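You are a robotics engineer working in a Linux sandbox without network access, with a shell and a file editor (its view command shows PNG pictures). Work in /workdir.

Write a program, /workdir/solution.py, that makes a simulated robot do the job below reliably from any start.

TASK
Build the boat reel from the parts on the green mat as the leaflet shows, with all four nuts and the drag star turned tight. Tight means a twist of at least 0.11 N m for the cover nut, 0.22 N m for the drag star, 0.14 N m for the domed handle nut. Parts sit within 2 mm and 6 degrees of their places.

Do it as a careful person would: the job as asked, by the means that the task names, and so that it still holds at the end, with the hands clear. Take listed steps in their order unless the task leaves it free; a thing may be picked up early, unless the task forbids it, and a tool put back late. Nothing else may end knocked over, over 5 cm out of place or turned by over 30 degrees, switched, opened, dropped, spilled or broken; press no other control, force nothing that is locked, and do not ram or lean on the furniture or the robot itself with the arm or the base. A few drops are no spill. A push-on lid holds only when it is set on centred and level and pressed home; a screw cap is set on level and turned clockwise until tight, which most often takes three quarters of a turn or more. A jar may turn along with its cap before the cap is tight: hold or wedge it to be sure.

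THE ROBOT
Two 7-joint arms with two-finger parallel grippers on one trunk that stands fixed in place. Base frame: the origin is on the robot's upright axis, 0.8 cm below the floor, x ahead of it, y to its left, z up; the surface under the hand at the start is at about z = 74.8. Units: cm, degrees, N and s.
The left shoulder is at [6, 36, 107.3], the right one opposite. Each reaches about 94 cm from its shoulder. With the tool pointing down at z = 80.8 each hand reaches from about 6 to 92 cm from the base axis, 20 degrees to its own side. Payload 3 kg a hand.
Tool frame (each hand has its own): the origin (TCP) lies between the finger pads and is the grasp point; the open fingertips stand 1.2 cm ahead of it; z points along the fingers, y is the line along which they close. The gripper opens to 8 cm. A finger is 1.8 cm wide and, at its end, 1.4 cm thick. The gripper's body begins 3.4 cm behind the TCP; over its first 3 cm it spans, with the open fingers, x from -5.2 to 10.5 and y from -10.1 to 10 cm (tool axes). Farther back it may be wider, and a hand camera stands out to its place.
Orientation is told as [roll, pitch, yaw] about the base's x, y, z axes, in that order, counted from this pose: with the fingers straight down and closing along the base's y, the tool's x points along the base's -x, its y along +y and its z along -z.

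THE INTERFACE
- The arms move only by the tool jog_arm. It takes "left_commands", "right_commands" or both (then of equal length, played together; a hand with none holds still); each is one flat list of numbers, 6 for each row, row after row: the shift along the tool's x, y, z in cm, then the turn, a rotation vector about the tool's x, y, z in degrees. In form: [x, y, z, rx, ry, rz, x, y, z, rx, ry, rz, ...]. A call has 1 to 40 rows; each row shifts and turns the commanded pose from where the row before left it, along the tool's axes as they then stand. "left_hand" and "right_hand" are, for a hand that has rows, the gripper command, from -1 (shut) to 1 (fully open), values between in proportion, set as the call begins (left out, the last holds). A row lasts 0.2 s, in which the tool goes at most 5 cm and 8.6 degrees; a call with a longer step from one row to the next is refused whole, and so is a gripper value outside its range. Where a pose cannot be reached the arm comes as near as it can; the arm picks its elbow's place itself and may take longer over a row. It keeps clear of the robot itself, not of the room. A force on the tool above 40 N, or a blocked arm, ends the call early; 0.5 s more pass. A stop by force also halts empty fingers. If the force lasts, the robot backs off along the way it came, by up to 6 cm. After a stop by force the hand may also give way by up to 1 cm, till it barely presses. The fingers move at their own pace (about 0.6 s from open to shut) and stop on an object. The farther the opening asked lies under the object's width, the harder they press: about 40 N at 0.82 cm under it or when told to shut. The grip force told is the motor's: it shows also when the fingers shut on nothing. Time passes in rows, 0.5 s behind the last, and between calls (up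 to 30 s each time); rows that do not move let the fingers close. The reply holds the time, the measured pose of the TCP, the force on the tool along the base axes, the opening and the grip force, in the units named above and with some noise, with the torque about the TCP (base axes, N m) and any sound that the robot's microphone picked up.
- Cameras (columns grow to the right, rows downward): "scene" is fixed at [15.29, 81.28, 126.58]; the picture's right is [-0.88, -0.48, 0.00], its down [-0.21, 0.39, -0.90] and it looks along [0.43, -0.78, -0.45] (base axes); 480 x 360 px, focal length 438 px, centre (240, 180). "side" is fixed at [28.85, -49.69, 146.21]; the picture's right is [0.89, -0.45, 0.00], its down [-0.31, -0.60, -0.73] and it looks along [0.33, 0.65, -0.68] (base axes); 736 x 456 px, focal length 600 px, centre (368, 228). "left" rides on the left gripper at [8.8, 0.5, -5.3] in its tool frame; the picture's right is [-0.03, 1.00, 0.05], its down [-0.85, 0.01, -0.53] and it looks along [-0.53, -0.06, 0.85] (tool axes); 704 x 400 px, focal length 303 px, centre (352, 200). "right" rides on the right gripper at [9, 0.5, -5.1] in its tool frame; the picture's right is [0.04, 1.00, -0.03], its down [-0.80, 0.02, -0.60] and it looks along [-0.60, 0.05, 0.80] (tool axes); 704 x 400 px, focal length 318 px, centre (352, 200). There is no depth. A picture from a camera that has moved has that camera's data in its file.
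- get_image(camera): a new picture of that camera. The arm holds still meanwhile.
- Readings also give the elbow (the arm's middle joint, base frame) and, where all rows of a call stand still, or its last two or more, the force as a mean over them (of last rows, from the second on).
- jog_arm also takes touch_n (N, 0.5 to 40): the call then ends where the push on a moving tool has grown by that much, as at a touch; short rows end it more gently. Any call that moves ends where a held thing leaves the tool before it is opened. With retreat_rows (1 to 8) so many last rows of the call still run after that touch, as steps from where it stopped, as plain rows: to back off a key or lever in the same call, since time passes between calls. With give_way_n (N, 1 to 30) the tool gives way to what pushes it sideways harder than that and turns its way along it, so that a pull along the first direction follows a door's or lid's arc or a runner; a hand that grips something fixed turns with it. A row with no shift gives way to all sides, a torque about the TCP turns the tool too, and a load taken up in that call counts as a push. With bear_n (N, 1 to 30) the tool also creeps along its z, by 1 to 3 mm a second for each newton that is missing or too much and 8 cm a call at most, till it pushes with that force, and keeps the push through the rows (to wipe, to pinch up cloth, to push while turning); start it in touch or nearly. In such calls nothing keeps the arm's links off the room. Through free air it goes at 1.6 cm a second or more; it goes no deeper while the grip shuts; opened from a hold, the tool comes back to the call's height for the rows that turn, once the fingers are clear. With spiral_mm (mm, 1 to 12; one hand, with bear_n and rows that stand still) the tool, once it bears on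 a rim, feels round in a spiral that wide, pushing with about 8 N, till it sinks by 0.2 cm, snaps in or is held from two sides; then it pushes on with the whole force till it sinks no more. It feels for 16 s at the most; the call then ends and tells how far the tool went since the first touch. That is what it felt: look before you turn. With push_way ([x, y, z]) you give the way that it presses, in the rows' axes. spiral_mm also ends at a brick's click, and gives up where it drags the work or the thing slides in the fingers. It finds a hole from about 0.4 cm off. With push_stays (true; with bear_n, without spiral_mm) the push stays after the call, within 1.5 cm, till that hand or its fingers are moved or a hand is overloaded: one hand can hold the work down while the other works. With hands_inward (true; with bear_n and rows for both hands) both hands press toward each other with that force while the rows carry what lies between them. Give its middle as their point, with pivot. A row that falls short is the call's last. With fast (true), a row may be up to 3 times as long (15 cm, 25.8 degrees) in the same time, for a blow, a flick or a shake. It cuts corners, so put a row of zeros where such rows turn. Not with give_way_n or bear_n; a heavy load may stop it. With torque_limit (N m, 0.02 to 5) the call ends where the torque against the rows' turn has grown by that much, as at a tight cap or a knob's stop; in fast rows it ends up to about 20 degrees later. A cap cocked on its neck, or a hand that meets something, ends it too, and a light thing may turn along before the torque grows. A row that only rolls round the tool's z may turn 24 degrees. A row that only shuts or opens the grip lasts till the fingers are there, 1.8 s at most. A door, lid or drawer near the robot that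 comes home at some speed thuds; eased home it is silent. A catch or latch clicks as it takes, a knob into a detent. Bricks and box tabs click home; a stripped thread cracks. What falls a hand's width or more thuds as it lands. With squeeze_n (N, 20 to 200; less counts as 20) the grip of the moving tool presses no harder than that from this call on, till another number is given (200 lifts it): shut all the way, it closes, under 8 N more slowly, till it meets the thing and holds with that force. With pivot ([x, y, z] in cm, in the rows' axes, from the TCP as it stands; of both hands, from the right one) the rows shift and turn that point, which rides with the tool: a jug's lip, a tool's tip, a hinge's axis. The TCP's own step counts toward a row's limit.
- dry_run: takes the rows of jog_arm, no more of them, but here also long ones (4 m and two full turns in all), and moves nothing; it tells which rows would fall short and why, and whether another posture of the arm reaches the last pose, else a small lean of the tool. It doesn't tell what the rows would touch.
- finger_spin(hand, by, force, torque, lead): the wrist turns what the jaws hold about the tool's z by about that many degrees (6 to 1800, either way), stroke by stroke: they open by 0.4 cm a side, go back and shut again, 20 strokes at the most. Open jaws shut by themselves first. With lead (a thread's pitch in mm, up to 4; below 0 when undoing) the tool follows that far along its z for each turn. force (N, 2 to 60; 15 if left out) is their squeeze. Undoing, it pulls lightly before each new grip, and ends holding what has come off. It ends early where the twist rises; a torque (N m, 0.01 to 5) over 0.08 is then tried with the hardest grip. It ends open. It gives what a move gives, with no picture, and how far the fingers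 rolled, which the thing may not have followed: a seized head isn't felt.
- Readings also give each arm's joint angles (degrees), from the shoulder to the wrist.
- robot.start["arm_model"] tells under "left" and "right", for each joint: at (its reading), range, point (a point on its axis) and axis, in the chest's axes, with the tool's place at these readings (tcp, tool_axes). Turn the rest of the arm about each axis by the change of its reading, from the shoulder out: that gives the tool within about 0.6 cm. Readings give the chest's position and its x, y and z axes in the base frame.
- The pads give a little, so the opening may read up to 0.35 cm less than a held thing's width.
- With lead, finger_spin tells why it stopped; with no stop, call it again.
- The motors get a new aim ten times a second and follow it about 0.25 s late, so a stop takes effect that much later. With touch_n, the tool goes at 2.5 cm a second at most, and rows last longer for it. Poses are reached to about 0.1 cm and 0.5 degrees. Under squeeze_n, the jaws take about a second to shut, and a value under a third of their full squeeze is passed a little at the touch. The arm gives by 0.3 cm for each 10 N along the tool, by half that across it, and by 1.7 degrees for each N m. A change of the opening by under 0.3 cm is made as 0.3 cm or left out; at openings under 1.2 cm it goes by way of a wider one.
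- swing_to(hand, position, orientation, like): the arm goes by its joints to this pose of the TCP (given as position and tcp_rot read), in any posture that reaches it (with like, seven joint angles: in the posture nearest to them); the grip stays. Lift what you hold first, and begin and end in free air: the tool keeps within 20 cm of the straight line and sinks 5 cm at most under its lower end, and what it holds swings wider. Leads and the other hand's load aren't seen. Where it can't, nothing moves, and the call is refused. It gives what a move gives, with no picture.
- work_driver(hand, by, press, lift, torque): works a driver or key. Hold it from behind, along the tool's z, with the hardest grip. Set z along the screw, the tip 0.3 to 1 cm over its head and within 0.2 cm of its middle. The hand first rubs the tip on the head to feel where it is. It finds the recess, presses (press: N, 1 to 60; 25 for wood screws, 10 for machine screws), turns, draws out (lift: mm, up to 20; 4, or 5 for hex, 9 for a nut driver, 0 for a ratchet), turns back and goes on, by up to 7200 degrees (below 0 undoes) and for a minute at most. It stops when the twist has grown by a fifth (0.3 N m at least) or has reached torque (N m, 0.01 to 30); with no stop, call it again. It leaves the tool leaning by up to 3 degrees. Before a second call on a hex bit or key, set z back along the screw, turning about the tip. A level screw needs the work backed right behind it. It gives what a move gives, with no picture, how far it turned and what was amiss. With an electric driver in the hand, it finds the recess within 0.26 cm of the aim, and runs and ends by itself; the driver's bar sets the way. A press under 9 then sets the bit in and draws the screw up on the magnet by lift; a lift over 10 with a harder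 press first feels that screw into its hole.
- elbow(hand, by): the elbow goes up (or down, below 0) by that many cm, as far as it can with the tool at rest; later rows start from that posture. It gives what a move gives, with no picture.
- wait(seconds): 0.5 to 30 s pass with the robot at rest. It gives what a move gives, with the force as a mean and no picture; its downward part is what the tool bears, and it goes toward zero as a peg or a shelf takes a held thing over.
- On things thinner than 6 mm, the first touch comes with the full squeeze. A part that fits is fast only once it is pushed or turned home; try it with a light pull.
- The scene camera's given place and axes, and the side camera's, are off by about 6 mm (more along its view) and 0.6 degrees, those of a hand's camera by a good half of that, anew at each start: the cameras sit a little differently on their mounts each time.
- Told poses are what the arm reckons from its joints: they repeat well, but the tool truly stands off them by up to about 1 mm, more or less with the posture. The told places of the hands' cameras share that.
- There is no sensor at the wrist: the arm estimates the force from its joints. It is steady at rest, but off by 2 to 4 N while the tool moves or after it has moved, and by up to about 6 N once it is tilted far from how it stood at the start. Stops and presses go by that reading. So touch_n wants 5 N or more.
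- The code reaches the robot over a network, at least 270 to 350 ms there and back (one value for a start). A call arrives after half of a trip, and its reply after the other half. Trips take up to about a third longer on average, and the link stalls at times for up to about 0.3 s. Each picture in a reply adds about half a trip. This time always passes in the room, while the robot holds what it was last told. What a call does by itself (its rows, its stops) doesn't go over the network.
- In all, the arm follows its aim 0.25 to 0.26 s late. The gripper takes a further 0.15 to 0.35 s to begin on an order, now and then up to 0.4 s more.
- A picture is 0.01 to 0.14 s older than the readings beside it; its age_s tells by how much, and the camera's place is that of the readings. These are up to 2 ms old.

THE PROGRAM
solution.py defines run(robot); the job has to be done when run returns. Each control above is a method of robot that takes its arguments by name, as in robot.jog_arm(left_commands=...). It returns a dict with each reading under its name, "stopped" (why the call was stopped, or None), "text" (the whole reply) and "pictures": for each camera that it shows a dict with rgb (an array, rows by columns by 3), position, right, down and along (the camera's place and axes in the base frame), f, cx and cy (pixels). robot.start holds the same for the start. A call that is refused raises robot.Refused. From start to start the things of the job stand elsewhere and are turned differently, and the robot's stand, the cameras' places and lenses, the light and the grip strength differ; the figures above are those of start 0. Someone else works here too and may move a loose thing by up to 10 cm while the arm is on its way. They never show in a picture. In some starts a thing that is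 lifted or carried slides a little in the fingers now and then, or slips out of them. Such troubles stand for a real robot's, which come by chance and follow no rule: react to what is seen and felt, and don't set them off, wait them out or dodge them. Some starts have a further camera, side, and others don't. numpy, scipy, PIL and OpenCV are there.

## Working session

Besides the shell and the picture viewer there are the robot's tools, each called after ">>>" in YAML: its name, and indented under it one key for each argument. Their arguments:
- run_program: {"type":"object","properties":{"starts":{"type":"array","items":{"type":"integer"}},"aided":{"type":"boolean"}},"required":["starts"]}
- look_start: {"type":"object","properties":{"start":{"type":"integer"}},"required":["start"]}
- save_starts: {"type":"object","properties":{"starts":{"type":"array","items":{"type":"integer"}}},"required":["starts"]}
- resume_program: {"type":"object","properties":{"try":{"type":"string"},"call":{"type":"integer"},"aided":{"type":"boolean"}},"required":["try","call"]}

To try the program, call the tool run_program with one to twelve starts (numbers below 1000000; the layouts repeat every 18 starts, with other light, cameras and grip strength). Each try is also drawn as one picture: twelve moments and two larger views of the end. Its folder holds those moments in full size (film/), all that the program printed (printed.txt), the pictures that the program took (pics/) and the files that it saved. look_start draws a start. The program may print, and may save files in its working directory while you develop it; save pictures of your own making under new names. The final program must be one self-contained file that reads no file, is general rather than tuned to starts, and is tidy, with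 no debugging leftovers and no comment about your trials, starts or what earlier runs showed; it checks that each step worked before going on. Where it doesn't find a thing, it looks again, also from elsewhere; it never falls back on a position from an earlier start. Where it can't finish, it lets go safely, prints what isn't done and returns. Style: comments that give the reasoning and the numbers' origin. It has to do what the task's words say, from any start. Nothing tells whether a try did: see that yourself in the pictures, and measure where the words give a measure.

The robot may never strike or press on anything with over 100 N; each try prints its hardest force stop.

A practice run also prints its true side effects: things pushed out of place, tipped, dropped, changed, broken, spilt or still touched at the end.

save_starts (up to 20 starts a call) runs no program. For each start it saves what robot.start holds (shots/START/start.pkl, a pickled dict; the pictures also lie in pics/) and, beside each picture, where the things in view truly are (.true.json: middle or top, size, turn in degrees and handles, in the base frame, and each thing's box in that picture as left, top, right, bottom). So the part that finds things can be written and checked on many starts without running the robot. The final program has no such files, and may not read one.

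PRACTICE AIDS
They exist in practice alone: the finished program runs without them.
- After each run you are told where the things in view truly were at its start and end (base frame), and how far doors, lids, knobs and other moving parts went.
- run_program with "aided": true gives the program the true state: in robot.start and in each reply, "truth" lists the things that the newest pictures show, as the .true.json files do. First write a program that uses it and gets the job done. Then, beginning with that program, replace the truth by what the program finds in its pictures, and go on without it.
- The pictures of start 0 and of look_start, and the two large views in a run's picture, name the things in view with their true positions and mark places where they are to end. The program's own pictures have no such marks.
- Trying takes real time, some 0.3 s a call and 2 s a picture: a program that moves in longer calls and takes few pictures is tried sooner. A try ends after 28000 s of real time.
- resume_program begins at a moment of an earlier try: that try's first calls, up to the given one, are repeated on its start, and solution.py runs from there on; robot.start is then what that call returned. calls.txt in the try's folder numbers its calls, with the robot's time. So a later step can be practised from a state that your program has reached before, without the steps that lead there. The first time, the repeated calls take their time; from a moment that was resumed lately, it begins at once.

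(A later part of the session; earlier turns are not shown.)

```bash
cd /workdir; ls; wc -l src/*.py dev/*.py; cat dev/b.sh; cat dev/full.py; cat dev/hooks.py
```

```text
__pycache__
dev
pics
runs
shots
solution.py
src
src_v1
src_v2
start0
v
   104 src/00_head.py
   192 src/10_solids.py
   150 src/20_models.py
   176 src/30_vision.py
   126 src/35_search.py
   210 src/37_finding.py
   150 src/40_arm.py
   175 src/50_bench.py
   151 src/60_parts.py
   182 src/70_plan.py
   209 src/80_skills.py
   107 src/85_screwing.py
   117 src/90_run.py
    47 dev/ba.py
    46 dev/base.py
    12 dev/ck.py
    29 dev/e1.py
    17 dev/e10.py
    30 dev/e11.py
    26 dev/e12.py
    21 dev/e13.py
    40 dev/e2.py
    53 dev/e3.py
    16 dev/e4.py
    16 dev/e5.py
    12 dev/e6.py
     8 dev/e7.py
    28 dev/e8.py
    15 dev/e9.py
     5 dev/ed.py
    10 dev/full.py
    22 dev/hand.py
    88 dev/hooks.py
    13 dev/leaf.py
    76 dev/lib.py
    22 dev/lines.py
    36 dev/m1.py
    21 dev/m2.py
    20 dev/m3.py
    19 dev/m4.py
    19 dev/m5.py
    20 dev/m6.py
    13 dev/mont.py
    10 dev/sheet.py
    11 dev/show.py
    78 dev/sk.py
    11 dev/t_cal.py
    23 dev/t_col.py
    26 dev/t_det.py
    23 dev/t_frame.py
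    19 dev/t_held.py
    17 dev/t_mem.py
    32 dev/t_plan.py
     6 dev/t_s.py
    10 dev/t_x.py
     8 dev/tr.py
    12 dev/tri.py
    26 dev/vw.py
    11 dev/x.py
    33 dev/y.py
  3205 total
#!/bin/bash
cd /workdir; cat src/*.py dev/hooks.py "${@/#/dev/}" > solution.py; python3 -m py_compile solution.py; date
_run=run; _debug=debug
def debug(w,*a):
    if w=='bench': BB[:]=a
    elif w=='tight': pass
    else:
        if w=='FAILED': print('FAILED',TAG[0],*a)
        _debug(w,*a)
def run(robot):
    try: _run(Spy(robot))
    finally: dump()

# ======== development hooks ========
import ctypes,resource
cv2.setNumThreads(1); LIBC=ctypes.CDLL('libc.so.6')
import pickle,time,os,sys,traceback,io,zlib,glob
np.set_printoptions(suppress=True,precision=2,linewidth=200)
LOG=[]; TRUTH={}; NCALL=[0]; VERBOSE=[False]; TAG=['']; CK={}; T0=time.time(); BB=[]
STD=('stops so far','time_s','left_','right_','chest','left joints','right joints','taken')
def extra(r): return [l for l in r['text'].split('\n') if not l.startswith(STD)]
class Spy:
    def __init__(s,robot): s._r=robot; s._a=None; s.start=robot.start; s.Refused=robot.Refused; s.note(robot.start)
    def note(s,r):
        if r.get('truth'):
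            TRUTH['now']=r['truth']
    def __getattr__(s,n):
        def f(**k):
            NCALL[0]+=1
            r=getattr(s._r,n)(**k); s.note(r); s.last=r
            a=k.get('hand') or (getattr(s,'_a',None) if n=='wait' else 'left' if 'left_commands' in k else 'right' if 'right_commands' in k else None)
            s._a=a or s._a
            if a and n not in ('dry_run','elbow'):
                o={x:y for x,y in k.items() if 'commands' not in x and x!='hand'}
                say(f'  [{NCALL[0]}]',n if n!='jog_arm' else '',a[0],{x:(round(y,2) if isinstance(y,float) else y) for x,y in o.items()} or '',r[a+'_position'],r[a+'_tcp_rot'],'F',r[a+'_force'],'T',r[a+'_ft_torque'],'w',r[a+'_gripper_width'],r[a+'_grip_force'],' | '.join(extra(r)).replace("the force on the tool changed by as much as was asked; the commanded pose now lies on the row's line, as far along as the tool got",'TOUCH'))
            return r
        return f
def say(*a):
    with open('dbg.txt','a') as f: print(*a,file=f)
    if VERBOSE[0]: print(*a)
def look(self):
    p=dict(self.picture()); v=View(p,self.camera,self.opening); v.id=len(LOG)
    by=[f.name for f in traceback.extract_stack()[-4:-1]]
    p.update(arm=self.name,p=v.tool.p,R=v.tool.R,w=self.opening,tag='survey' if 'survey' in by else by[-1]+' '+TAG[0],call=NCALL[0],truth=TRUTH.get('now'),by=by)
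    os.makedirs('views',exist_ok=True); cv2.imwrite('views/%d.png'%v.id,p['rgb']); p['rgb']=None; LOG.append(p); LIBC.malloc_trim(0)
    return v
Arm.look=look
TNAME={'bearing':'bearing','spool':'spool','bridge':'gear bridge','ratchet wheel':'ratchet','pinion':'pinion gear','drive gear':'brass drive gear','drag disc':'carbon','pressure plate':'pressure','gear cover':'gear cover','cover nut':'cover nut','spacer sleeve':'sleeve','drag star':'drag star','handle':'twin grip','handle nut':'domed'}
def true(k,p):
    T=[t for t in TRUTH.get('now',[]) if TNAME[k.name] in t['name']]
    return min(T,key=lambda t:norm(t['centre']-p)) if T else None
def vs(k,b,R=np.eye(3)):
    t=true(k,b.pose.p)
    return '' if not t else 'err %s t%d'%((np.r_[b.middle[:2],b.skin[:,2].min()]+(k is STAR)*.24*heading(t['yaw'])-(*t['centre'][:2],t['foot_top_z'][0]))@R,t['tilt'])
def named():
    N={}
    for n,v in list(globals().items()):
        if isinstance(v,(type,Kind,Shape)) and getattr(v,'__module__',None)==Kind.__module__: N[n]=v
        if isinstance(v,Kind): N[n+'.shape']=v.shape; N[n+'.fallen']=v.fallen; N.update({f'{n}.{i}':h for i,h in enumerate(v.holds)})
    return N
def dumps(x):
    ids={id(v):n for n,v in named().items()}
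    class P(pickle.Pickler):
        def persistent_id(s,o): return 'robot' if isinstance(o,Spy) else 'none' if isinstance(o,View) else ids.get(id(o))
    f=io.BytesIO(); P(f).dump(x); return zlib.compress(f.getvalue(),1)
def loads(d,robot):
    N=dict(named(),robot=robot,none=None)
    class U(pickle.Unpickler):
        def persistent_load(s,n): return N[n]
    return U(io.BytesIO(zlib.decompress(d))).load()
def resume(robot,n,call):
    d=open(f'/workdir/runs/{n[0]:03d}_start{n[1]}/ck/{call}','rb').read(); NCALL[0]=call; x=loads(d,robot); BB[:]=x[:1]; return x
def debug(w,*a):
    if w in('found','sighted'):
        k,sc,b=a; say(' ',w,len(LOG)-1,k.name,'%.2f'%sc,b.pose.p,'t%.0f'%b.pose.tilt,vs(k,b)); LOG[-1].setdefault('fit',[]).append((w,k.name,b.pose.p,b.pose.R,b.scale))
    elif w=='gripped':
        k,arm,v,b,g=a; say('  gripped',v.id,k.name,'%.2f'%match(b,[v]),'w %.2f'%(arm.opening-g.width),'load',arm.load.pose.p-g.pose.inverse().p,vs(k,b,v.tool.R)); LOG[-1].setdefault('fit',[]).append((w,k.name,b.pose.p,b.pose.R,b.scale))
    elif w=='held':
        k,arm,v,h,b,o=a; m0,m1=match(h,[v],o),match(b,[v],o)
        say(*(('  SLID',v.id,k.name,'%.2f %.2f'%(m0,m1),(b.pose.p-h.pose.p)@v.tool.R,(rotvec_of(b.pose.R@h.pose.R.T)@v.tool.R).round(1),'old',vs(k,h,v.tool.R),'new',vs(k,b,v.tool.R)) if b is not h else ('  held',v.id,k.name,'%.2f'%m0,vs(k,h,v.tool.R)))); LOG[-1].setdefault('fit',[]).append((w,k.name,b.pose.p,b.pose.R,b.scale))
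    elif w=='frame':
        f,g=a; say('  frame',f.pose.p-g.pose.p,'%.2f'%(f.pose.yaw-g.pose.yaw))
    elif w=='felt':
        p,arm,f,o,r=a; say('  felt',p.kind.name,o,f.local((arm.pose*arm.load.pose).p)-(*p.seat[:2],0),'to %.2f'%r,'w %.2f'%arm.opening)
    elif w=='placed':
        p,V,f=a; k=p.kind; b=f[2]; say('  placed',V[0].id,k.name,'%.2f rise %.2f lean %.1f'%(*f[:2],b.pose.tilt),vs(k,b))
        for v in V: LOG[v.id].setdefault('fit',[]).append((w,k.name,b.pose.p,b.pose.R,b.scale))
    elif w=='checkpoint':
        B,name,*more=a; BB[:]=[B]; os.makedirs('ck',exist_ok=True); open('ck/%d'%NCALL[0],'wb').write(dumps((B,*more))); dump(); say('CHECKPOINT',name,NCALL[0],'%ds cpu %ds %dMB'%(time.time()-T0,time.process_time(),resource.getrusage(0).ru_maxrss/1024))
    elif w=='move':
        p,m=a; TAG[0]=p.kind.name; say('MOVE',p.kind.name,m and (m.arm.name,'cost %.1f tilt %d rake %.1f yaw %d stroke %d'%(m.cost,m.grip.tilt,m.grip.rake,m.yaw,m.stroke)))
    else: say(w,*a)
def dump():
    pickle.dump(LOG,open('log.pkl','wb'))
    for B in BB: pickle.dump(dict(arms={a.name:dict(error=np.r_[a.camera.correction.p,rotvec_of(a.camera.correction.R)],frame=a.frame and (a.frame.pose.p,a.frame.pose.R,a.frame.scale),more=dict(white=a.camera.white)) for a in B.arms},truth=B.robot.start.get('truth')),open('state.pkl','wb'))
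_d0=debug
def debug(w,*a):
    if w=='candidates':
        F=sorted([f for f in a[1] if f[1]],key=lambda f:-f[0])[:5]; say('  cand',a[0].name,*['%.2f %s t%d lo%.1f;'%(s,b.middle[:2].round(1),b.pose.tilt,b.skin[:,2].min()-BB[0].level) for s,b in F])
    else: _d0(w,*a)
```

```bash
cd /workdir; cat src/00_head.py src/10_solids.py src/20_models.py
```

```text
"""Builds the boat reel from the parts on the green mat, in the leaflet's order.

Every part is found by fitting an edge model of it to the hand cameras' pictures. It is
measured again in the fingers, brought over its place, lowered by feel, and looked at once
it is let go. Units: cm, degrees, N.
"""
import contextlib
import copy
import itertools
import math

import cv2
import numpy as np
from scipy import ndimage, optimize
from scipy.spatial.transform import Rotation

UP = np.array([0.0, 0.0, 1.0])


class Failed(Exception):
    """A step did not work."""


class Lost(Failed):
    """A part is no longer where it was."""


class Hopeless(Failed):
    """Trying again would not help."""


# ---------------------------------------------------------------- geometry

def norm(v):
    return np.sqrt(np.einsum('...i,...i', v, v))


def unit(v):
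    return np.asarray(v, float) / np.maximum(norm(v), 1e-12)[..., None]


def turn(rotvec):
    return Rotation.from_rotvec(rotvec, degrees=True).as_matrix()


def rotvec_of(R):
    return Rotation.from_matrix(R).as_rotvec(degrees=True)


def about_z(angle):
    return turn([0, 0, angle])


def heading(angle):
    return np.array([math.cos(math.radians(angle)), math.sin(math.radians(angle)), 0.0])


def azimuth(v):
    return math.degrees(math.atan2(v[1], v[0]))


def wrap(angle, period=360.0):
    return (angle + period / 2) % period - period / 2


def swing(a, b):
    """The shortest rotation that takes direction a to direction b."""
    axis = np.cross(a, b)
    angle = math.degrees(math.atan2(norm(axis), np.dot(a, b)))
    return turn(unit(axis if norm(axis) > 1e-9 else np.cross(a, [0.6, 0.8, 0.0])) * angle)


class Pose:
    """A place p and axes R (as columns)."""

    def __init__(self, p=(0, 0, 0), R=np.eye(3)):
        self.p, self.R = np.array(p, float), np.array(R, float)

    def __call__(self, points):
        return np.asarray(points, float) @ self.R.T + self.p

    def __mul__(self, other):
        return Pose(self(other.p), self.R @ other.R)

    def inverse(self):
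        return Pose(-self.R.T @ self.p, self.R.T)

    def moved(self, shift):
        return Pose(self.p + shift, self.R)

    @property
    def yaw(self):
        return azimuth(self.R[:, 0])

    @property
    def tilt(self):
        return math.degrees(math.acos(np.clip(self.R[2, 2], -1, 1)))


def about(point, rotvec):
    """A turn about an axis through the point."""
    return Pose(point, turn(rotvec)) * Pose(point).inverse()


# ---------------------------------------------------------------- solids and their edges
# An edge is a table with one row for each sample: point (3), tangent (3), and the side that
# is brighter when one walks along it, seen from above: 1 left, -1 right, 0 not known.

SAMPLE = 0.16  # spacing of the samples: some 3 px from 15 cm away
FAR = 2.5  # larger gaps than this are not worked out


def line_edge(a, b, bright=0):
    a, b = np.array(a, float), np.array(b, float)
    n = int(np.clip(norm(b - a) / SAMPLE, 1, 16))
    t = (np.arange(n)[:, None] + 0.5) / n
    return np.c_[a + t * (b - a), np.tile(unit(b - a), (n, 1)), np.full(n, bright)]


def circle_edge(x, y, z, r, bright=0):
    n = int(np.clip(2 * math.pi * r / SAMPLE, 20, 90))
    a = np.arange(n) * 2 * math.pi / n
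    c, s = np.cos(a), np.sin(a)
    return np.c_[x + r * c, y + r * s, np.full(n, z), -s, c, np.zeros(n), np.full(n, bright)]


def span(origin, step, low, high):
    """The range of t in which origin + t * step lies between low and high."""
    step = np.where(abs(step) < 1e-9, 1e-9, step)
    a, b = (low - origin) / step, (high - origin) / step
    return np.minimum(a, b), np.maximum(a, b)


def spaced(a, b, step):
    return np.linspace(a, b, math.ceil(np.max(abs(np.subtract(b, a))) / step) + 1)


def tapered_box(sections, step):
    """Points on the skin of a body whose cross sections (z, x0, x1, y0, y1) are rectangles."""
    slices = np.vstack([spaced(a, b, step) for a, b in zip(sections, sections[1:])])
    points = []
    for i, (z, x0, x1, y0, y1) in enumerate(slices):
        points += [(x, y, z) for x in spaced(x0, x1, step) for y in spaced(y0, y1, step)
                   if i in (0, len(slices) - 1) or x in (x0, x1) or y in (y0, y1)]
    return np.unique(np.round(points, 3), axis=0)


class Rod:
    """An upright cylinder with bores (x, y, radius). `show` names the edges that a picture
    has: t(op rim), b(ottom rim), s(ides), h(oles on top), u (holes underneath); capitals where the
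    top is the brighter side."""

    def __init__(self, r, z0, z1, show='', at=(0, 0), bores=()):
        self.r, self.z0, self.z1, self.show = r, z0, z1, show
        self.at, self.bores = np.array(at, float)[:2], bores

    def edges(self, eye):
        out = []
        if 't' in self.show.lower():
            out.append(circle_edge(*self.at, self.z1, self.r, int('T' in self.show)))
        if 'b' in self.show:
            out.append(circle_edge(*self.at, self.z0, self.r))
        if 'h' in self.show.lower():
            out += [circle_edge(x, y, self.z1, r, -int('H' in self.show)) for x, y, r in self.bores]
        if 'u' in self.show:
            out += [circle_edge(x, y, self.z0, r) for x, y, r in self.bores]
        way = eye[:2] - self.at
        if 's' in self.show and norm(way) > 1.2 * self.r:
            half = math.degrees(math.acos(self.r / norm(way)))
            for side in (-half, half):
                x, y = self.at + self.r * heading(azimuth(way) + side)[:2]
                out.append(line_edge((x, y, self.z0), (x, y, self.z1)))
        return out

    def hides(self, points, eye):
        ray = eye - points
        t0, t1 = np.clip(span(points[:, 2], ray[:, 2], self.z0 + 0.004, self.z1 - 0.004), 0, 1)
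        start, flat = points[:, :2], ray[:, :2]
        t = np.clip(((self.at - start) * flat).sum(1) / np.maximum((flat * flat).sum(1), 1e-9), t0, t1)
        hit = (t1 > t0) & (norm(start + t[:, None] * flat - self.at) < self.r - 0.004)
        for x, y, r in self.bores:
            hit &= np.maximum(norm(start + t0[:, None] * flat - (x, y)),
                              norm(start + t1[:, None] * flat - (x, y))) > r + 0.004
        return hit

    def distance(self, points):
        side = norm(points[..., :2] - self.at) - self.r
        end = abs(points[..., 2] - (self.z0 + self.z1) / 2) - (self.z1 - self.z0) / 2
        return np.hypot(np.maximum(side, 0), np.maximum(end, 0)) + np.minimum(np.maximum(side, end), 0)

    def surface(self, step):
        return np.vstack([circle_edge(*self.at, z, self.r)[::2, :3] for z in spaced(self.z0, self.z1, step)])


class Block:
    """A box between two corners; `show` 't' if its top rim is seen."""

    def __init__(self, low, high, show=''):
        self.low, self.high, self.show = np.array(low, float), np.array(high, float), show

    def edges(self, eye):
        (x0, y0, _), (x1, y1, z) = self.low, self.high
        return outline([(x0, y0), (x1, y0), (x1, y1), (x0, y1)], z).edges(eye) if self.show else []

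    def hides(self, points, eye):
        t0, t1 = span(points, eye - points, self.low + 0.004, self.high - 0.004)
        return np.maximum(t0.max(1), 0) < np.minimum(t1.min(1), 1)

    def distance(self, points):
        d = abs(points - (self.low + self.high) / 2) - (self.high - self.low) / 2
        return norm(np.maximum(d, 0)) + np.minimum(d.max(-1), 0)

    def surface(self, step):
        (x0, y0, z0), (x1, y1, z1) = self.low, self.high
        return tapered_box([(z0, x0, x1, y0, y1), (z1, x0, x1, y0, y1)], step)


class Lines:
    """Edges that are seen but have no bulk."""

    def __init__(self, rows):
        self.rows = rows

    def edges(self, eye):
        return self.rows

    def hides(self, points, eye):
        return np.zeros(len(points), bool)

    def distance(self, points):
        return np.full(points.shape[:-1], np.inf)

    def surface(self, step):
        return np.vstack(self.rows)[::3, :3]


def outline(corners, z, bright=0):
    """A closed level polygon."""
    corners = [(x, y, z) for x, y, *_ in corners]
    return Lines([line_edge(a, b, bright) for a, b in zip(corners, corners[1:] + corners[:1])])


class Shape(list):
    """A list of solids, with points on its skin and the upright cylinder that bounds it."""

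    def __init__(self, solids):
        super().__init__(solids)
        self.skin = np.vstack([solid.surface(0.5) for solid in solids])
        self.bound = Rod(norm(self.skin[:, :2]).max() + 0.01, self.skin[:, 2].min(), self.skin[:, 2].max())


class Body:
    """A shape at a pose, in a size."""

    def __init__(self, shape, pose, scale=1.0):
        self.shape, self.pose, self.scale = shape, pose, scale

    def at(self, pose):
        return Body(self.shape, pose, self.scale)

    def point(self, local):
        return self.pose(np.asarray(local, float) * self.scale)

    def local(self, points):
        return (np.asarray(points) - self.pose.p) @ self.pose.R / self.scale

    def hides(self, points, eye):
        points, eye = self.local(points), self.local(eye)
        hidden = self.shape.bound.hides(points, eye)
        return np.any([solid.hides(points, eye) for solid in self.shape], axis=0) if hidden.any() else hidden

    @property
    def skin(self):
        return self.point(self.shape.skin)

    @property
    def middle(self):
        return self.point([0, 0, self.shape.bound.z1 / 2])

    def gap(self, points):
        """The least distance to the points, below 0 inside; FAR at the most."""
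        top = self.pose.p[2] + self.shape.bound.z1 + self.shape.bound.r * norm(self.pose.R[2, :2])
        points = self.local(points[points[:, 2] < top + FAR])
        points = points[self.shape.bound.distance(points) < FAR]
        return min(FAR, *(solid.distance(points).min() * self.scale for solid in self.shape)) if len(points) else FAR

    def edges(self, view, others=()):
        """The edge samples, in the body's own axes, that the view can see."""
        eye = view.pose.p
        rows = np.vstack([edge for solid in self.shape for edge in solid.edges(self.local(eye))])
        rows = rows[view.shows(self.point(rows[:, :3]))]
        for body in (self, *others):
            rows = rows[~body.hides(self.point(rows[:, :3]), eye)]
        return rows


# ---------------------------------------------------------------- the reel's parts
# Sizes were measured from close pictures and are those of a reel whose posts stand 4.28 cm from
# its axis; the whole kit comes a few percent larger or smaller, which the fit of the frame
# tells. Each shape has its origin under its middle, z up, x toward the reel's foot.

POSTS = [heading(a)[:2] * 4.28 for a in (0, 115, -115)]
SHAFT = (-2.62, 0.0)  # the drive shaft stands opposite the foot

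FRAME = Shape([
    Rod(1.49, 2.3, 2.72, 'TH', bores=[(0, 0, 1.15)]),  # the bearing's cup
    Rod(5.17, 2.25, 2.38, 'TH', bores=[(0, 0, 4.84)]), Rod(5.1, 0.5, 2.3),  # the side plate with its bright rim
    *(Rod(0.447, 2.35, 7.6, 'Ts', post) for post in POSTS), *(Rod(0.235, 7.6, 11.5, 's', post) for post in POSTS),
    Block((4.55, -1.2, 2), (5.6, 1.2, 7.15)), Block((5.3, -3.3, 3), (6.2, 3.3, 5.65)),  # the foot
    Block((-5.94, -6.13, 0), (7.92, 6.13, 0.51), 't'), Block((6.09, -3.74, 0), (7.21, 3.74, 6.1), 't')])  # the stand


class Hold:
    """A way to grip a part: its width there, the fingertips' height over its foot, the grip's
    middle, and the tool's yaws against the part if not all will do."""

    def __init__(self, width, tips, at=(0, 0), closing=None):
        self.width, self.tips, self.at, self.closing = width, tips, at, closing


class Kind:
    """A sort of part.

    rims: (height, radii) of the circles that it is first recognised by; `mark` is their middle.
    paint: (radius, height) of a ring on its top, whose colour tells it from others.
    holds: the first is for fitting it; the others only do for moving it about the mat.
    period: degrees after which it looks the same; None if it is round.
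    """

    def __init__(self, name, solids, rims, paint, colour, *holds, mark=(0, 0), period=None):
        self.name, self.shape, self.colour, self.period = name, Shape(solids), colour, period
        self.mark, self.radii = np.array([*mark, rims[0]]), rims[1]
        self.paint = circle_edge(*mark, paint[1] + 0.01, paint[0])[:, :3]
        self.holds, self.radius, self.height = holds, self.shape.bound.r, float(self.shape.bound.z1)
        # On its side or on its head it shows other edges.
        self.fallen = Shape([Rod(s.r, s.z0, s.z1, 'tbs' + 'h' * (s.z1 == self.height) + 'u' * (s.z0 == 0), s.at, s.bores)
                             if isinstance(s, Rod) and (s.z1 - s.z0 > 0.25 or s.z0 == 0) else s for s in solids])

    @property
    def spin(self):
        """How far a fit may turn it about its axis."""
        return 5.0 if self.period else 0.0

    def turns(self, step=3):
        """The turns about its axis in which it looks different."""
        return [about_z(yaw) for yaw in np.arange(0, self.period or 1, step)]


def ring(r, height, bore, show='TsH'):
    return Rod(r, 0, height, show, bores=[(0, 0, bore)])


def star_shape():
    corners = [heading(72 * k) * r + heading(72 * k + 90) * w
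               for k in range(5) for r, w in ((0.65, -0.47), (2.66, -0.235), (2.66, 0.235))]
    arms = [Rod(w, 0.3, 1.0, '', heading(72 * k) * r) for k in range(5) for r, w in ((1.3, 0.38), (1.9, 0.3), (2.4, 0.24))]
    return [Rod(1.05, 0, 0.5), ring(0.78, 1.0, 0.515, 'H'), outline(corners, 1.0), *arms]


def handle_shape():
    slot = [(0.42 * math.cos(a), np.clip(0.42 * math.sin(a), -0.29, 0.29)) for a in np.arange(16) * math.pi / 8]
    shape = [Block((-1.04, -0.8, 0), (1.04, 0.8, 0.6), 't'), outline(slot, 0.6, -1), Block((-5, -0.5, 0), (5, 0.5, 0.3))]
    for end in (-1, 1):
        shape += [outline([(end * 1.0, -0.69), (end * 5.06, -0.52), (end * 5.06, 0.52), (end * 1.0, 0.69)], 0.3),
                  Rod(0.6, 0.3, 1.6, '', (end * 4.59, 0)), Rod(0.8, 1.6, 2.6, '', (end * 4.59, 0)),
                  Rod(0.98, 2.6, 2.68, 't', (end * 4.59, 0)), Rod(0.7, 2.68, 3.0, '', (end * 4.59, 0))]
    return shape


BEARING = Kind('bearing', [ring(1.09, 1.0, 0.5), Rod(1.0, 0.99, 1.0, 'H', bores=[(0, 0, 0.9)]),
                           Rod(0.66, 0.99, 1.0, 'T', bores=[(0, 0, 0.6)])],
               (1.0, [1.1, 0.5]), (0.78, 1.0), 'red', Hold(2.2, 0.52))
SPOOL = Kind('spool', [Rod(0.47, 0, 1.0), Rod(3.57, 1.02, 1.08, 't'), Rod(3.18, 1.1, 4.7, 's'), Rod(3.57, 4.7, 4.76, 't'),
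                       Rod(0.71, 4.8, 4.98, 't'), Rod(0.475, 4.98, 7.02, 's'), Rod(0.4, 7.02, 7.1, 't')],
             (4.76, [3.55]), (2.5, 4.8), 'gold', Hold(0.94, 5.3))
BRIDGE = Kind('bridge', [Rod(5.13, 0, 0.4, 'tH', bores=[(0, 0, 0.5)] + [(*p, 0.27) for p in POSTS]),
                         Rod(0.47, 0.4, 5.8, 'st', SHAFT), Rod(0.3, 5.8, 6.4, '', SHAFT),
                         Rod(0.24, 6.4, 7.35, 's', SHAFT)],
              (0.4, [5.13, 0.5]), (3.5, 0.4), 'steel', Hold(0.94, 4.0, SHAFT), period=360)
RATCHET = Kind('ratchet wheel', [ring(1.28, 0.4, 0.5, 'h'),
                                 outline([heading(30 * k + a) * r for k in range(12) for r, a in ((1.53, 0), (1.3, 2.8))], 0.4)],
               (0.4, [1.42]), (0.9, 0.4), 'dark', Hold(2.75, -0.4), period=30)
PINION = Kind('pinion', [ring(0.77, 1.5, 0.49, 'tH')], (1.5, [0.77, 0.49]), (0.62, 1.5), 'steel', Hold(1.56, 0.7))
GEAR = Kind('drive gear', [ring(1.84, 1.0, 0.5, 'tH')], (1.0, [1.82, 0.5]), (1.2, 1.0), 'gold', Hold(3.54, 0.3))
DISC = Kind('drag disc', [ring(1.59, 0.2, 0.52, 'th')], (0.2, [1.6]), (1.1, 0.2), 'dark', Hold(3.2, -0.4))
PLATE = Kind('pressure plate', [ring(1.48, 0.18, 0.5, 't'), Rod(0.71, 0.18, 0.86, 'tH', bores=[(0, 0, 0.5)])],
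             (0.18, [1.48]), (1.15, 0.18), 'steel', Hold(1.42, 0.3))
COVER = Kind('gear cover', [Rod(5.12, 0, 2.6, 'tsh', bores=[(*SHAFT, 0.78)] + [(*p, 0.26) for p in POSTS]),
                            Rod(1.08, 2.6, 3.77, 'Ts')],
             (2.6, [5.12]), (3.6, 2.6), 'blue', Hold(2.16, 2.85), period=360)
NUT = Kind('cover nut', [ring(0.6, 0.3, 0.26, ''), Rod(0.85, 0.3, 1.2, 'tH', bores=[(0, 0, 0.26)])],
           (1.2, [0.85, 0.26]), (0.56, 1.2), 'steel', Hold(1.66, 0.25))
SLEEVE = Kind('spacer sleeve', [ring(0.745, 1.67, 0.51, 'tsbH')], (1.67, [0.745, 0.51]), (0.63, 1.67), 'steel', Hold(1.48, 0.5))
STAR = Kind('drag star', star_shape(), (1.0, [0.515]), (0.7, 1.0), 'gold',
            Hold(4.2, 0.25, (0.55, 0), (90, 270)),  # one pad on an arm's end, one between two arms
            period=72)
HANDLE = Kind('handle', handle_shape(), (2.68, [0.98]), (0.5, 3.0), 'dark',
              Hold(1.6, 0.12, closing=(0, 180)), Hold(1.9, 1.7, (4.59, 0)), mark=(4.59, 0), period=180)
CAP = Kind('handle nut', [ring(0.68, 0.3, 0.26, ''), Rod(0.98, 0.3, 1.25, 'tbs'), Rod(0.6, 1.25, 1.46)],
           (1.25, [1.0]), (0.6, 1.35), 'gold', Hold(1.94, 0.25))
# The tilts at which a part that has fallen over can come to rest. The other rings are alike at both ends.
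FALLEN = {BEARING: [90], SPOOL: [90], PINION: [90], PLATE: [180], NUT: [50, 90, 180], SLEEVE: [90], HANDLE: [90],
          CAP: [50, 90, 180]}


# ---------------------------------------------------------------- the hand
# Cross sections (z, x0, x1, y0, y1) in the tool frame; a finger's y counts from its pad.

TIP = 1.2  # the fingertips stand this far ahead of the TCP
FINGER_TIP = [(TIP, -0.9, 0.9, 0, 1.3), (-0.6, -0.9, 0.9, 0, 1.35)]
FINGER_NECK = [(-0.6, -1.05, 1.05, 0.7, 1.6), (-2.3, -1.05, 1.05, 1.6, 2.7), (-3.6, -1.05, 1.05, 1.2, 2.7)]
FINGER = np.vstack([tapered_box(FINGER_TIP, 0.35), tapered_box(FINGER_NECK, 0.45)])
HOUSING = np.vstack([
    tapered_box([(-3.4, -1.5, 1.5, -9.9, 9.9), (-4.3, -1.85, 1.85, -10.2, 10.2)], 0.45),
    tapered_box([(-4.3, -1.85, 1.85, -10.2, 10.2), (-12.6, -2.0, 2.0, -10.4, 10.4)], 0.9),
    tapered_box([(-4.3, -1.9, 1.9, -3.0, 3.0), (-9.4, -3.1, 3.1, -3.0, 3.0)], 0.7),  # it thickens toward the wrist
    tapered_box([(-4.5, -5.2, -2.0, -1.6, 1.6), (-8.2, -5.2, -2.0, -1.6, 1.6)], 0.5),  # box at the back
    tapered_box([(-4.4, 7.7, 11.4, -1.6, 1.6), (-8.0, 7.7, 11.4, -1.6, 1.6)], 0.5),  # camera
    tapered_box([(-6.5, 7.0, 9.0, -0.5, 0.5), (-9.4, 2.5, 5.0, -0.5, 0.5)], 0.5),  # its stalk
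    tapered_box([(-10.5, -4.6, 4.6, -8.5, 8.5), (-16, -4.6, 4.6, -8.5, 8.5), (-17, -6, 6, -6, 6), (-27, -6, 6, -6, 6)], 2.5)])
SIGHT = spaced((7.5, 0.4, -4.4), (2.2, 0.1, -0.7), 0.5)  # the camera's line of sight toward the pads


def finger_points(opening):
    return np.vstack([(FINGER + (0, opening / 2, 0)) * (1, side, 1) for side in (-1, 1)])


def finger_pieces(opening):
    """Corners of convex pieces that cover the two fingers."""
    return [np.array([(x, side * (opening / 2 + y), z) for z, *across in piece
                      for x in across[:2] for y in across[2:]])
            for side in (-1, 1) for piece in (FINGER_TIP, FINGER_NECK)]


def pad_seams(opening):
    """The lines where the black pads meet the light fingers, and the fingers' ends, as the hand's
    own camera sees them."""
    rows = []
    for side in (-1, 1):
        front, back = side * (opening / 2 + 0.94), side * (opening / 2 + 0.8)
        rows += [line_edge((0.87, front, 0.65), (0.87, front, -0.55), side),
                 line_edge((0.75, back, -0.62), (-0.75, back, -0.62), side),
                 line_edge((0.87, side * (opening / 2 + 0.1), 0.93), (0.87, side * (opening / 2 + 1.25), 0.93))]
    return Shape([Lines(rows)])
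```

```bash
cd /workdir; cat src/30_vision.py src/35_search.py
```

```text
# ---------------------------------------------------------------- pictures and model fitting

def sample(image, uv):
    """Bilinear samples of an image at pixel places of any shape (..., 2)."""
    flat = np.asarray(uv, np.float32).reshape(-1, 2)
    grid = np.resize(flat, (len(flat) // 512 + 1, 512, 2))  # cv2.remap wants short rows
    out = cv2.remap(image, grid, None, cv2.INTER_LINEAR, borderMode=cv2.BORDER_REPLICATE)
    return out.reshape(-1, *image.shape[2:])[:len(flat)].reshape(np.shape(uv)[:-1] + image.shape[2:])


def edge_field(image, blur, faint):
    """Edge directions as doubled angles; their length goes from 0 (plain) through 0.5 (faint) to 1."""
    image = np.log(cv2.GaussianBlur(image, (0, 0), blur) + 25)  # so an edge is as strong in dim light as in bright
    gx = cv2.Sobel(image, cv2.CV_32F, 1, 0, scale=1 / 8)
    gy = cv2.Sobel(image, cv2.CV_32F, 0, 1, scale=1 / 8)
    xx, yy, xy = (gx * gx).mean(2), (gy * gy).mean(2), (gx * gy).mean(2)
    return np.dstack([xx - yy, 2 * xy]) / (xx + yy + faint ** 2)[..., None]


class Camera:
    """A hand camera. `correction` is how it truly sits against its told pose, `white` its
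    colour cast and exposure."""

    def __init__(self, mount):
        self.told_mount, self.correction, self.white = mount, Pose(), np.zeros(3)

    @property
    def mount(self):
        return self.told_mount * self.correction


# Middle and spread of log(R/G) and log(B/G) against the stand's grey, and of log(G) against the mat.
COLOURS = {'mat': [(-0.37, -0.27, -0.1), (0.07, 0.1, 0.35)], 'gold': [(0.26, -0.87, 0.3), (0.09, 0.27, 0.3)],
           'steel': [(0.03, -0.06, 0.55), (0.06, 0.07, 0.25)], 'dark': [(0.04, -0.05, -0.68), (0.06, 0.08, 0.25)],
           'red': [(0.63, -0.1, -0.2), (0.18, 0.08, 0.35)], 'blue': [(-0.28, 0.47, -0.38), (0.12, 0.13, 0.35)]}


def told_pose(picture):
    axes = np.array([picture['right'], picture['down'], picture['along']]).T
    return Pose(picture['position'], Rotation.from_matrix(axes).as_matrix())


class View:
    """One picture of a hand camera, prepared for edge work."""

    def __init__(self, picture, camera, opening):
        self.camera, self.told, self.f = camera, told_pose(picture), picture['f']
        self.centre = np.array([picture['cx'], picture['cy']]) - 0.5
        self.tool = self.told * camera.told_mount.inverse()
        self.opening = opening
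        self.rgb = np.asarray(picture['rgb'])
        self.smooth = cv2.GaussianBlur(self.rgb.astype(np.float32), (0, 0), 0.6)
        self.clear = np.zeros(self.rgb.shape[:2], np.uint8)
        self.clear[3:-3, 3:-3] = 1
        for piece in finger_pieces(opening):
            hull = cv2.convexHull(np.rint(self.project(self.tool(piece))).astype(np.int32))
            cv2.fillConvexPoly(self.clear, hull, 0)
            cv2.polylines(self.clear, [hull], True, 0, 5)
        self.fields = {}

    @property
    def pose(self):
        return self.told * self.camera.correction

    def project(self, points):
        pose = self.pose
        q = (np.asarray(points) - pose.p) @ pose.R
        return q[..., :2] / np.maximum(q[..., 2:], 0.5) * self.f + self.centre

    def rays(self, uv):
        R = self.pose.R
        return unit((np.asarray(uv, float) - self.centre) / self.f @ R[:, :2].T + R[:, 2])

    def shows(self, points):
        """Which points fall into the picture and not behind a finger."""
        return sample(self.clear, self.project(points)) > 0

    def with_fingers(self):
        """The same view with the fingers not masked."""
        view = copy.copy(self)
        view.clear = np.pad(np.ones_like(self.clear)[3:-3, 3:-3], 3)
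        return view

    def tints(self, points):
        red, green, blue = np.moveaxis(np.log(sample(self.smooth, self.project(points)) + 8), -1, 0)
        return np.stack([red - green, blue - green, green], -1) - self.camera.white

    def unlike(self, points, colour):
        """By how many spreads the picture at these points differs from the colour."""
        middle, spread = COLOURS[colour]
        return norm((self.tints(points) - middle) / spread)

    def visible(self, points, bodies):
        points = points[self.shows(points)]
        for body in bodies:
            points = points[~body.hides(points, self.pose.p)]
        return points

    def field(self, blur):
        if blur not in self.fields:  # a step of about a tenth in brightness counts as faint
            self.fields[blur] = edge_field(self.smooth, blur, 0.03 / (0.5 + blur))
        return self.fields[blur]

    def trace(self, body, rows):
        """Pixel places of edge samples, and their normals toward the edge's left side."""
        uv = self.project(body.point(rows[:, :3]))
        along = unit(self.project(body.point(rows[:, :3] + 0.01 * rows[:, 3:6])) - uv)
        return uv, np.c_[along[:, 1], -along[:, 0]]

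    def agreement(self, uv, normal, blur):
        """1 where the picture has an edge with that normal, 0 where plain, -1 where one crosses."""
        doubled = np.stack([normal[..., 0] ** 2 - normal[..., 1] ** 2,
                            2 * normal[..., 0] * normal[..., 1]], -1)
        return (sample(self.field(blur), uv) * doubled).sum(-1)

    def nearest_edges(self, uv, normal, bright, reach):
        """How far along each normal the likeliest edge lies, in px, and a weight for it."""
        steps = np.arange(-reach - 1, reach + 1.01, 0.25)
        sideways = np.c_[-normal[:, 1], normal[:, 0]]
        grid = (uv[:, None, None] + steps[None, :, None, None] * normal[:, None, None]
                + np.array([-1.0, 0, 1.0])[None, None, :, None] * sideways[:, None, None])
        profile = sample(self.smooth, grid).mean(2)
        profile /= profile.mean(1, keepdims=True) + 25
        slope = ndimage.gaussian_filter1d(profile, 2.0, axis=1, order=1, mode='nearest') * 4
        strength = np.sqrt((slope ** 2).mean(2))
        strength *= slope.mean(2) * bright[:, None] >= 0
        inner = strength[:, 1:-1]
        peaks = inner * (inner >= strength[:, :-2]) * (inner > strength[:, 2:]) * (abs(steps[1:-1]) <= reach)
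        i = np.arange(len(uv))
        best = (np.sqrt(peaks) * np.exp(-(steps[1:-1] / reach) ** 2)).argmax(1)
        a, b, c = strength[i, best], strength[i, best + 1], strength[i, best + 2]
        offset = steps[best + 1] + 0.125 * np.clip((c - a) / np.maximum(2 * b - a - c, 1e-9), -1, 1)
        return offset, np.clip((peaks[i, best] - 0.012) / 0.05, 0, 1)


def match(body, views, others=()):
    """How well the body's edges lie on the pictures' edges: about 0.8 if it is there, 0 if not."""
    scores = []
    for view in views:
        rows = body.edges(view, others)
        if len(rows):  # from close by, more blur evens out teeth and knurls
            blur = 0.6 if norm(view.pose.p - body.pose.p) > 19 else 1.0
            scores.append(view.agreement(*view.trace(body, rows), blur))
    scores = np.concatenate(scores) if scores else []
    return float(np.sum(scores) / (len(scores) + 5))


def adjust(scene, spread, reaches, guess=0.0):
    """Least squares on edge distances. scene(x) lists (view, body, others) for the unknowns x,
    which are expected within `spread` of 0. Returns x and its covariance."""
    spread = np.asarray(spread, float)
    x, normal_matrix = np.zeros(len(spread)) + guess, np.diag(spread ** -2.0)
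    for reach in reaches:
        found = []
        for view, body, others in scene(x):
            rows = body.edges(view, others)
            uv, normal = view.trace(body, rows)
            found.append((rows, normal, *view.nearest_edges(uv, normal, rows[:, 6], reach)))

        def across(y):
            return np.concatenate([(view.project(body.point(rows[:, :3])) * normal).sum(1)
                                   for (view, body, _), (rows, normal, _, _) in zip(scene(y), found)])

        here = across(x)
        jacobian = np.array([(across(x + 1e-3 * e) - here) / 1e-3 for e in np.eye(len(x))]).T
        offset = np.concatenate([f[2] for f in found])
        strength = np.concatenate([f[3] for f in found])
        step = np.zeros(len(x))
        for width in np.geomspace(reach, max(0.4, reach / 5), 6):
            weight = strength / (1 + ((offset - jacobian @ step) / width) ** 2) ** 2 / 0.5 ** 2
            normal_matrix = jacobian.T @ (jacobian * weight[:, None]) + np.diag(spread ** -2.0)
            step = np.linalg.solve(normal_matrix, jacobian.T @ (weight * offset) - x / spread ** 2)
        x = x + step
    return x, np.linalg.inv(normal_matrix)


def refine(body, views, others=(), rise=0.0, lean=0.0, spin=0.0, grow=0.0, reaches=(3, 2, 1.5), riders=()):
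    """Fits the body to the views. It may always shift sideways; rise (cm), lean and spin (degrees)
    and grow (share of its size) say how far it may change in those ways. Riders move with it."""
    spread = np.array([1.0, 1.0, rise, lean, lean, spin, grow])
    free = spread > 0

    def changed(x):
        y = np.zeros(7)
        y[free] = x
        R = body.pose.R @ turn(y[3:6])
        return Body(body.shape, Pose(body.pose.p + y[:3], R), body.scale * (1 + y[6]))

    def scene(x):
        trial = changed(x)
        group = [trial] + [rider.at(trial.pose * body.pose.inverse() * rider.pose) for rider in riders]
        return [(view, one, [*others, *(rest for rest in group if rest is not one)]) for view in views for one in group]

    return changed(adjust(scene, spread[free], reaches)[0])


def grid(reach, step, heights=(0,)):
    """Shifts on a level square grid."""
    line = np.arange(-int(reach / step), int(reach / step) + 1) * step
    return np.array(list(itertools.product(line, line, heights)))


def raster(corner, size, cell):
    """The points of a level square as rows and columns."""
    x, y = np.meshgrid(np.arange(0, size, cell), np.arange(0, size, cell))
    return np.dstack([x, y, np.zeros_like(x)]) + corner


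def scan(bodies, views, shifts, others=(), blur=1.0):
    """Tries each of the bodies at each shift; returns the best match and the body so placed."""
    best = (-np.inf, bodies[0])
    for body in bodies:
        total, count = np.zeros(len(shifts)), 5
        for view in views:
            rows = body.edges(view, others)
            rows = rows[::len(rows) * len(shifts) // 200000 + 1]
            uv = view.project(body.point(rows[:, :3])[None] + shifts[:, None])
            total += (view.agreement(uv, view.trace(body, rows)[1], blur) * sample(view.clear, uv)).sum(1)
            count += len(rows)
        if total.max() / count > best[0]:
            best = (total.max() / count, body.at(body.pose.moved(shifts[total.argmax()])))
    return best


class Plan:
    """A view redrawn as seen from straight above. Level circles at any height are circles in it."""

    def __init__(self, view, level, middle, half, cell):
        self.view, self.eye, self.level, self.cell = view, view.pose.p, level, cell
        self.corner = np.array([middle[0] - half, middle[1] - half, level])
        points = raster(self.corner, 2 * half, cell)
        field = edge_field(sample(view.smooth, view.project(points)), 0.6, 0.03)
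        self.field = cv2.split(field * view.shows(points)[..., None])

    def circles(self, z, radii, least, most=12):
        """(score, middle) of the places where concentric circles of these radii lie at height z."""
        grown = (self.eye[2] - self.level) / (self.eye[2] - z)
        radii = np.array(radii) * grown / self.cell
        n = int(radii.max()) + 2
        y, x = np.mgrid[-n:n + 1, -n:n + 1]
        rings = [np.maximum(0, 1 - abs(np.hypot(x, y) - r)) for r in radii]
        kernel, angle = np.mean([r / r.sum() for r in rings], axis=0), 2 * np.arctan2(y, x)
        score = (cv2.filter2D(self.field[0], -1, kernel * np.cos(angle), borderType=cv2.BORDER_CONSTANT)
                 + cv2.filter2D(self.field[1], -1, kernel * np.sin(angle), borderType=cv2.BORDER_CONSTANT))
        peaks = (score >= cv2.dilate(score, np.ones((9, 9)))) & (score > least)
        found = [(score[y, x], self.eye + (self.corner + (x * self.cell, y * self.cell, 0) - self.eye) / grown)
                 for y, x in np.argwhere(peaks)]
        return sorted(found, key=lambda f: -f[0])[:most]


def find_frame(view, level):
    """The reel's frame in one view, as (match, body). Its size stands in for the unknown height."""
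    plan = Plan(view, level + 2.4, (65, view.pose.p[1] / 3), 45, 0.15)
    seeds = [(score, middle, scale) for scale in np.arange(0.88, 1.1, 0.02)
             for score, middle in plan.circles(level + 2.4, np.array([5.17, 4.84]) * scale, 0.15, 2)]
    best = (0.0, None)
    for _, middle, scale in sorted(seeds, key=lambda seed: -seed[0])[:6]:
        turned = [Body(FRAME, Pose(middle - 2.4 * scale * UP, about_z(yaw)), scale) for yaw in range(0, 360, 5)]
        body = refine(scan(turned, [view], grid(0, 1))[1], [view], spin=5, grow=0.03)
        best = max(best, (match(body, [view]), body), key=lambda b: b[0])
    return best


def calibrated(camera, views, rough):
    """Sets the camera's correction and returns the frame. The hand's known shifts between the views give
    the frame's size and the camera's turn; the fingers in the pictures give the camera's place."""
    def scene(x):
        camera.correction = Pose(x[:3], turn(x[3:6]))
        frame = Body(FRAME, Pose(rough.pose.p + x[6:9], about_z(rough.pose.yaw + x[9])), rough.scale + x[10])
        return [(view, frame, ()) for view in views] + fingers

    # The told camera pose is too far off for one edge search, so each thing is first found alone.
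    camera.correction = Pose()
    fingers = [(view.with_fingers(), Body(pad_seams(view.opening), view.tool), ()) for view in views]
    shifts = grid(1.2, 0.06, np.arange(-1.2, 1.21, 0.06)) @ views[0].tool.R.T
    shift = shifts[sum(contrasts(view, seams, shifts) for view, seams, _ in fingers).argmax()]
    marks = [np.array([(*post, z) for post in POSTS for z in (2.4, 9)])] * len(views)
    marks += [np.array([(0, y, 0) for y in (-4, 4)])] * len(views)
    alone = [refine(scan([rough], [view], grid(2.0, 0.2, np.arange(-2, 2.1, 0.5)), blur=1.5)[1], [view],
                    rise=1, lean=1, spin=3, grow=0.03, reaches=(5, 3, 2, 1.5)) for view in views]
    alone += [seams.at(seams.pose.moved(shift)) for _, seams, _ in fingers]
    seen = [view.project(body.point(points)) for view, body, points in zip(views * 2, alone, marks)]
    spread = np.array([0.4] * 3 + [0.5] * 3 + [1, 1, 1, 2, 0.04])

    def misfit(x):
        return np.concatenate([(view.project(body.point(points)) - uv).ravel()
                               for (view, body, _), points, uv in zip(scene(x), marks, seen)] + [x / spread])

    guess = optimize.least_squares(misfit, np.zeros(11), loss='soft_l1').x
    return scene(adjust(scene, spread, (2.5, 1.5, 1.5), guess)[0])[0][1]


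def contrasts(view, body, shifts):
    """For each shift of the body, how large a step in brightness, of the right sign, its edges have."""
    rows, image, total = body.edges(view)[::2], np.log(view.smooth + 25), np.zeros(len(shifts))
    for row, normal in zip(rows, view.trace(body, rows)[1]):
        uv = view.project(body.point(row[:3]) + shifts)
        rise = sample(image, uv + 1.5 * normal) - sample(image, uv - 1.5 * normal)
        total += np.clip((rise * row[6] if row[6] else abs(rise)).mean(1), -0.4, 0.4) * sample(view.clear, uv)
    return total
```

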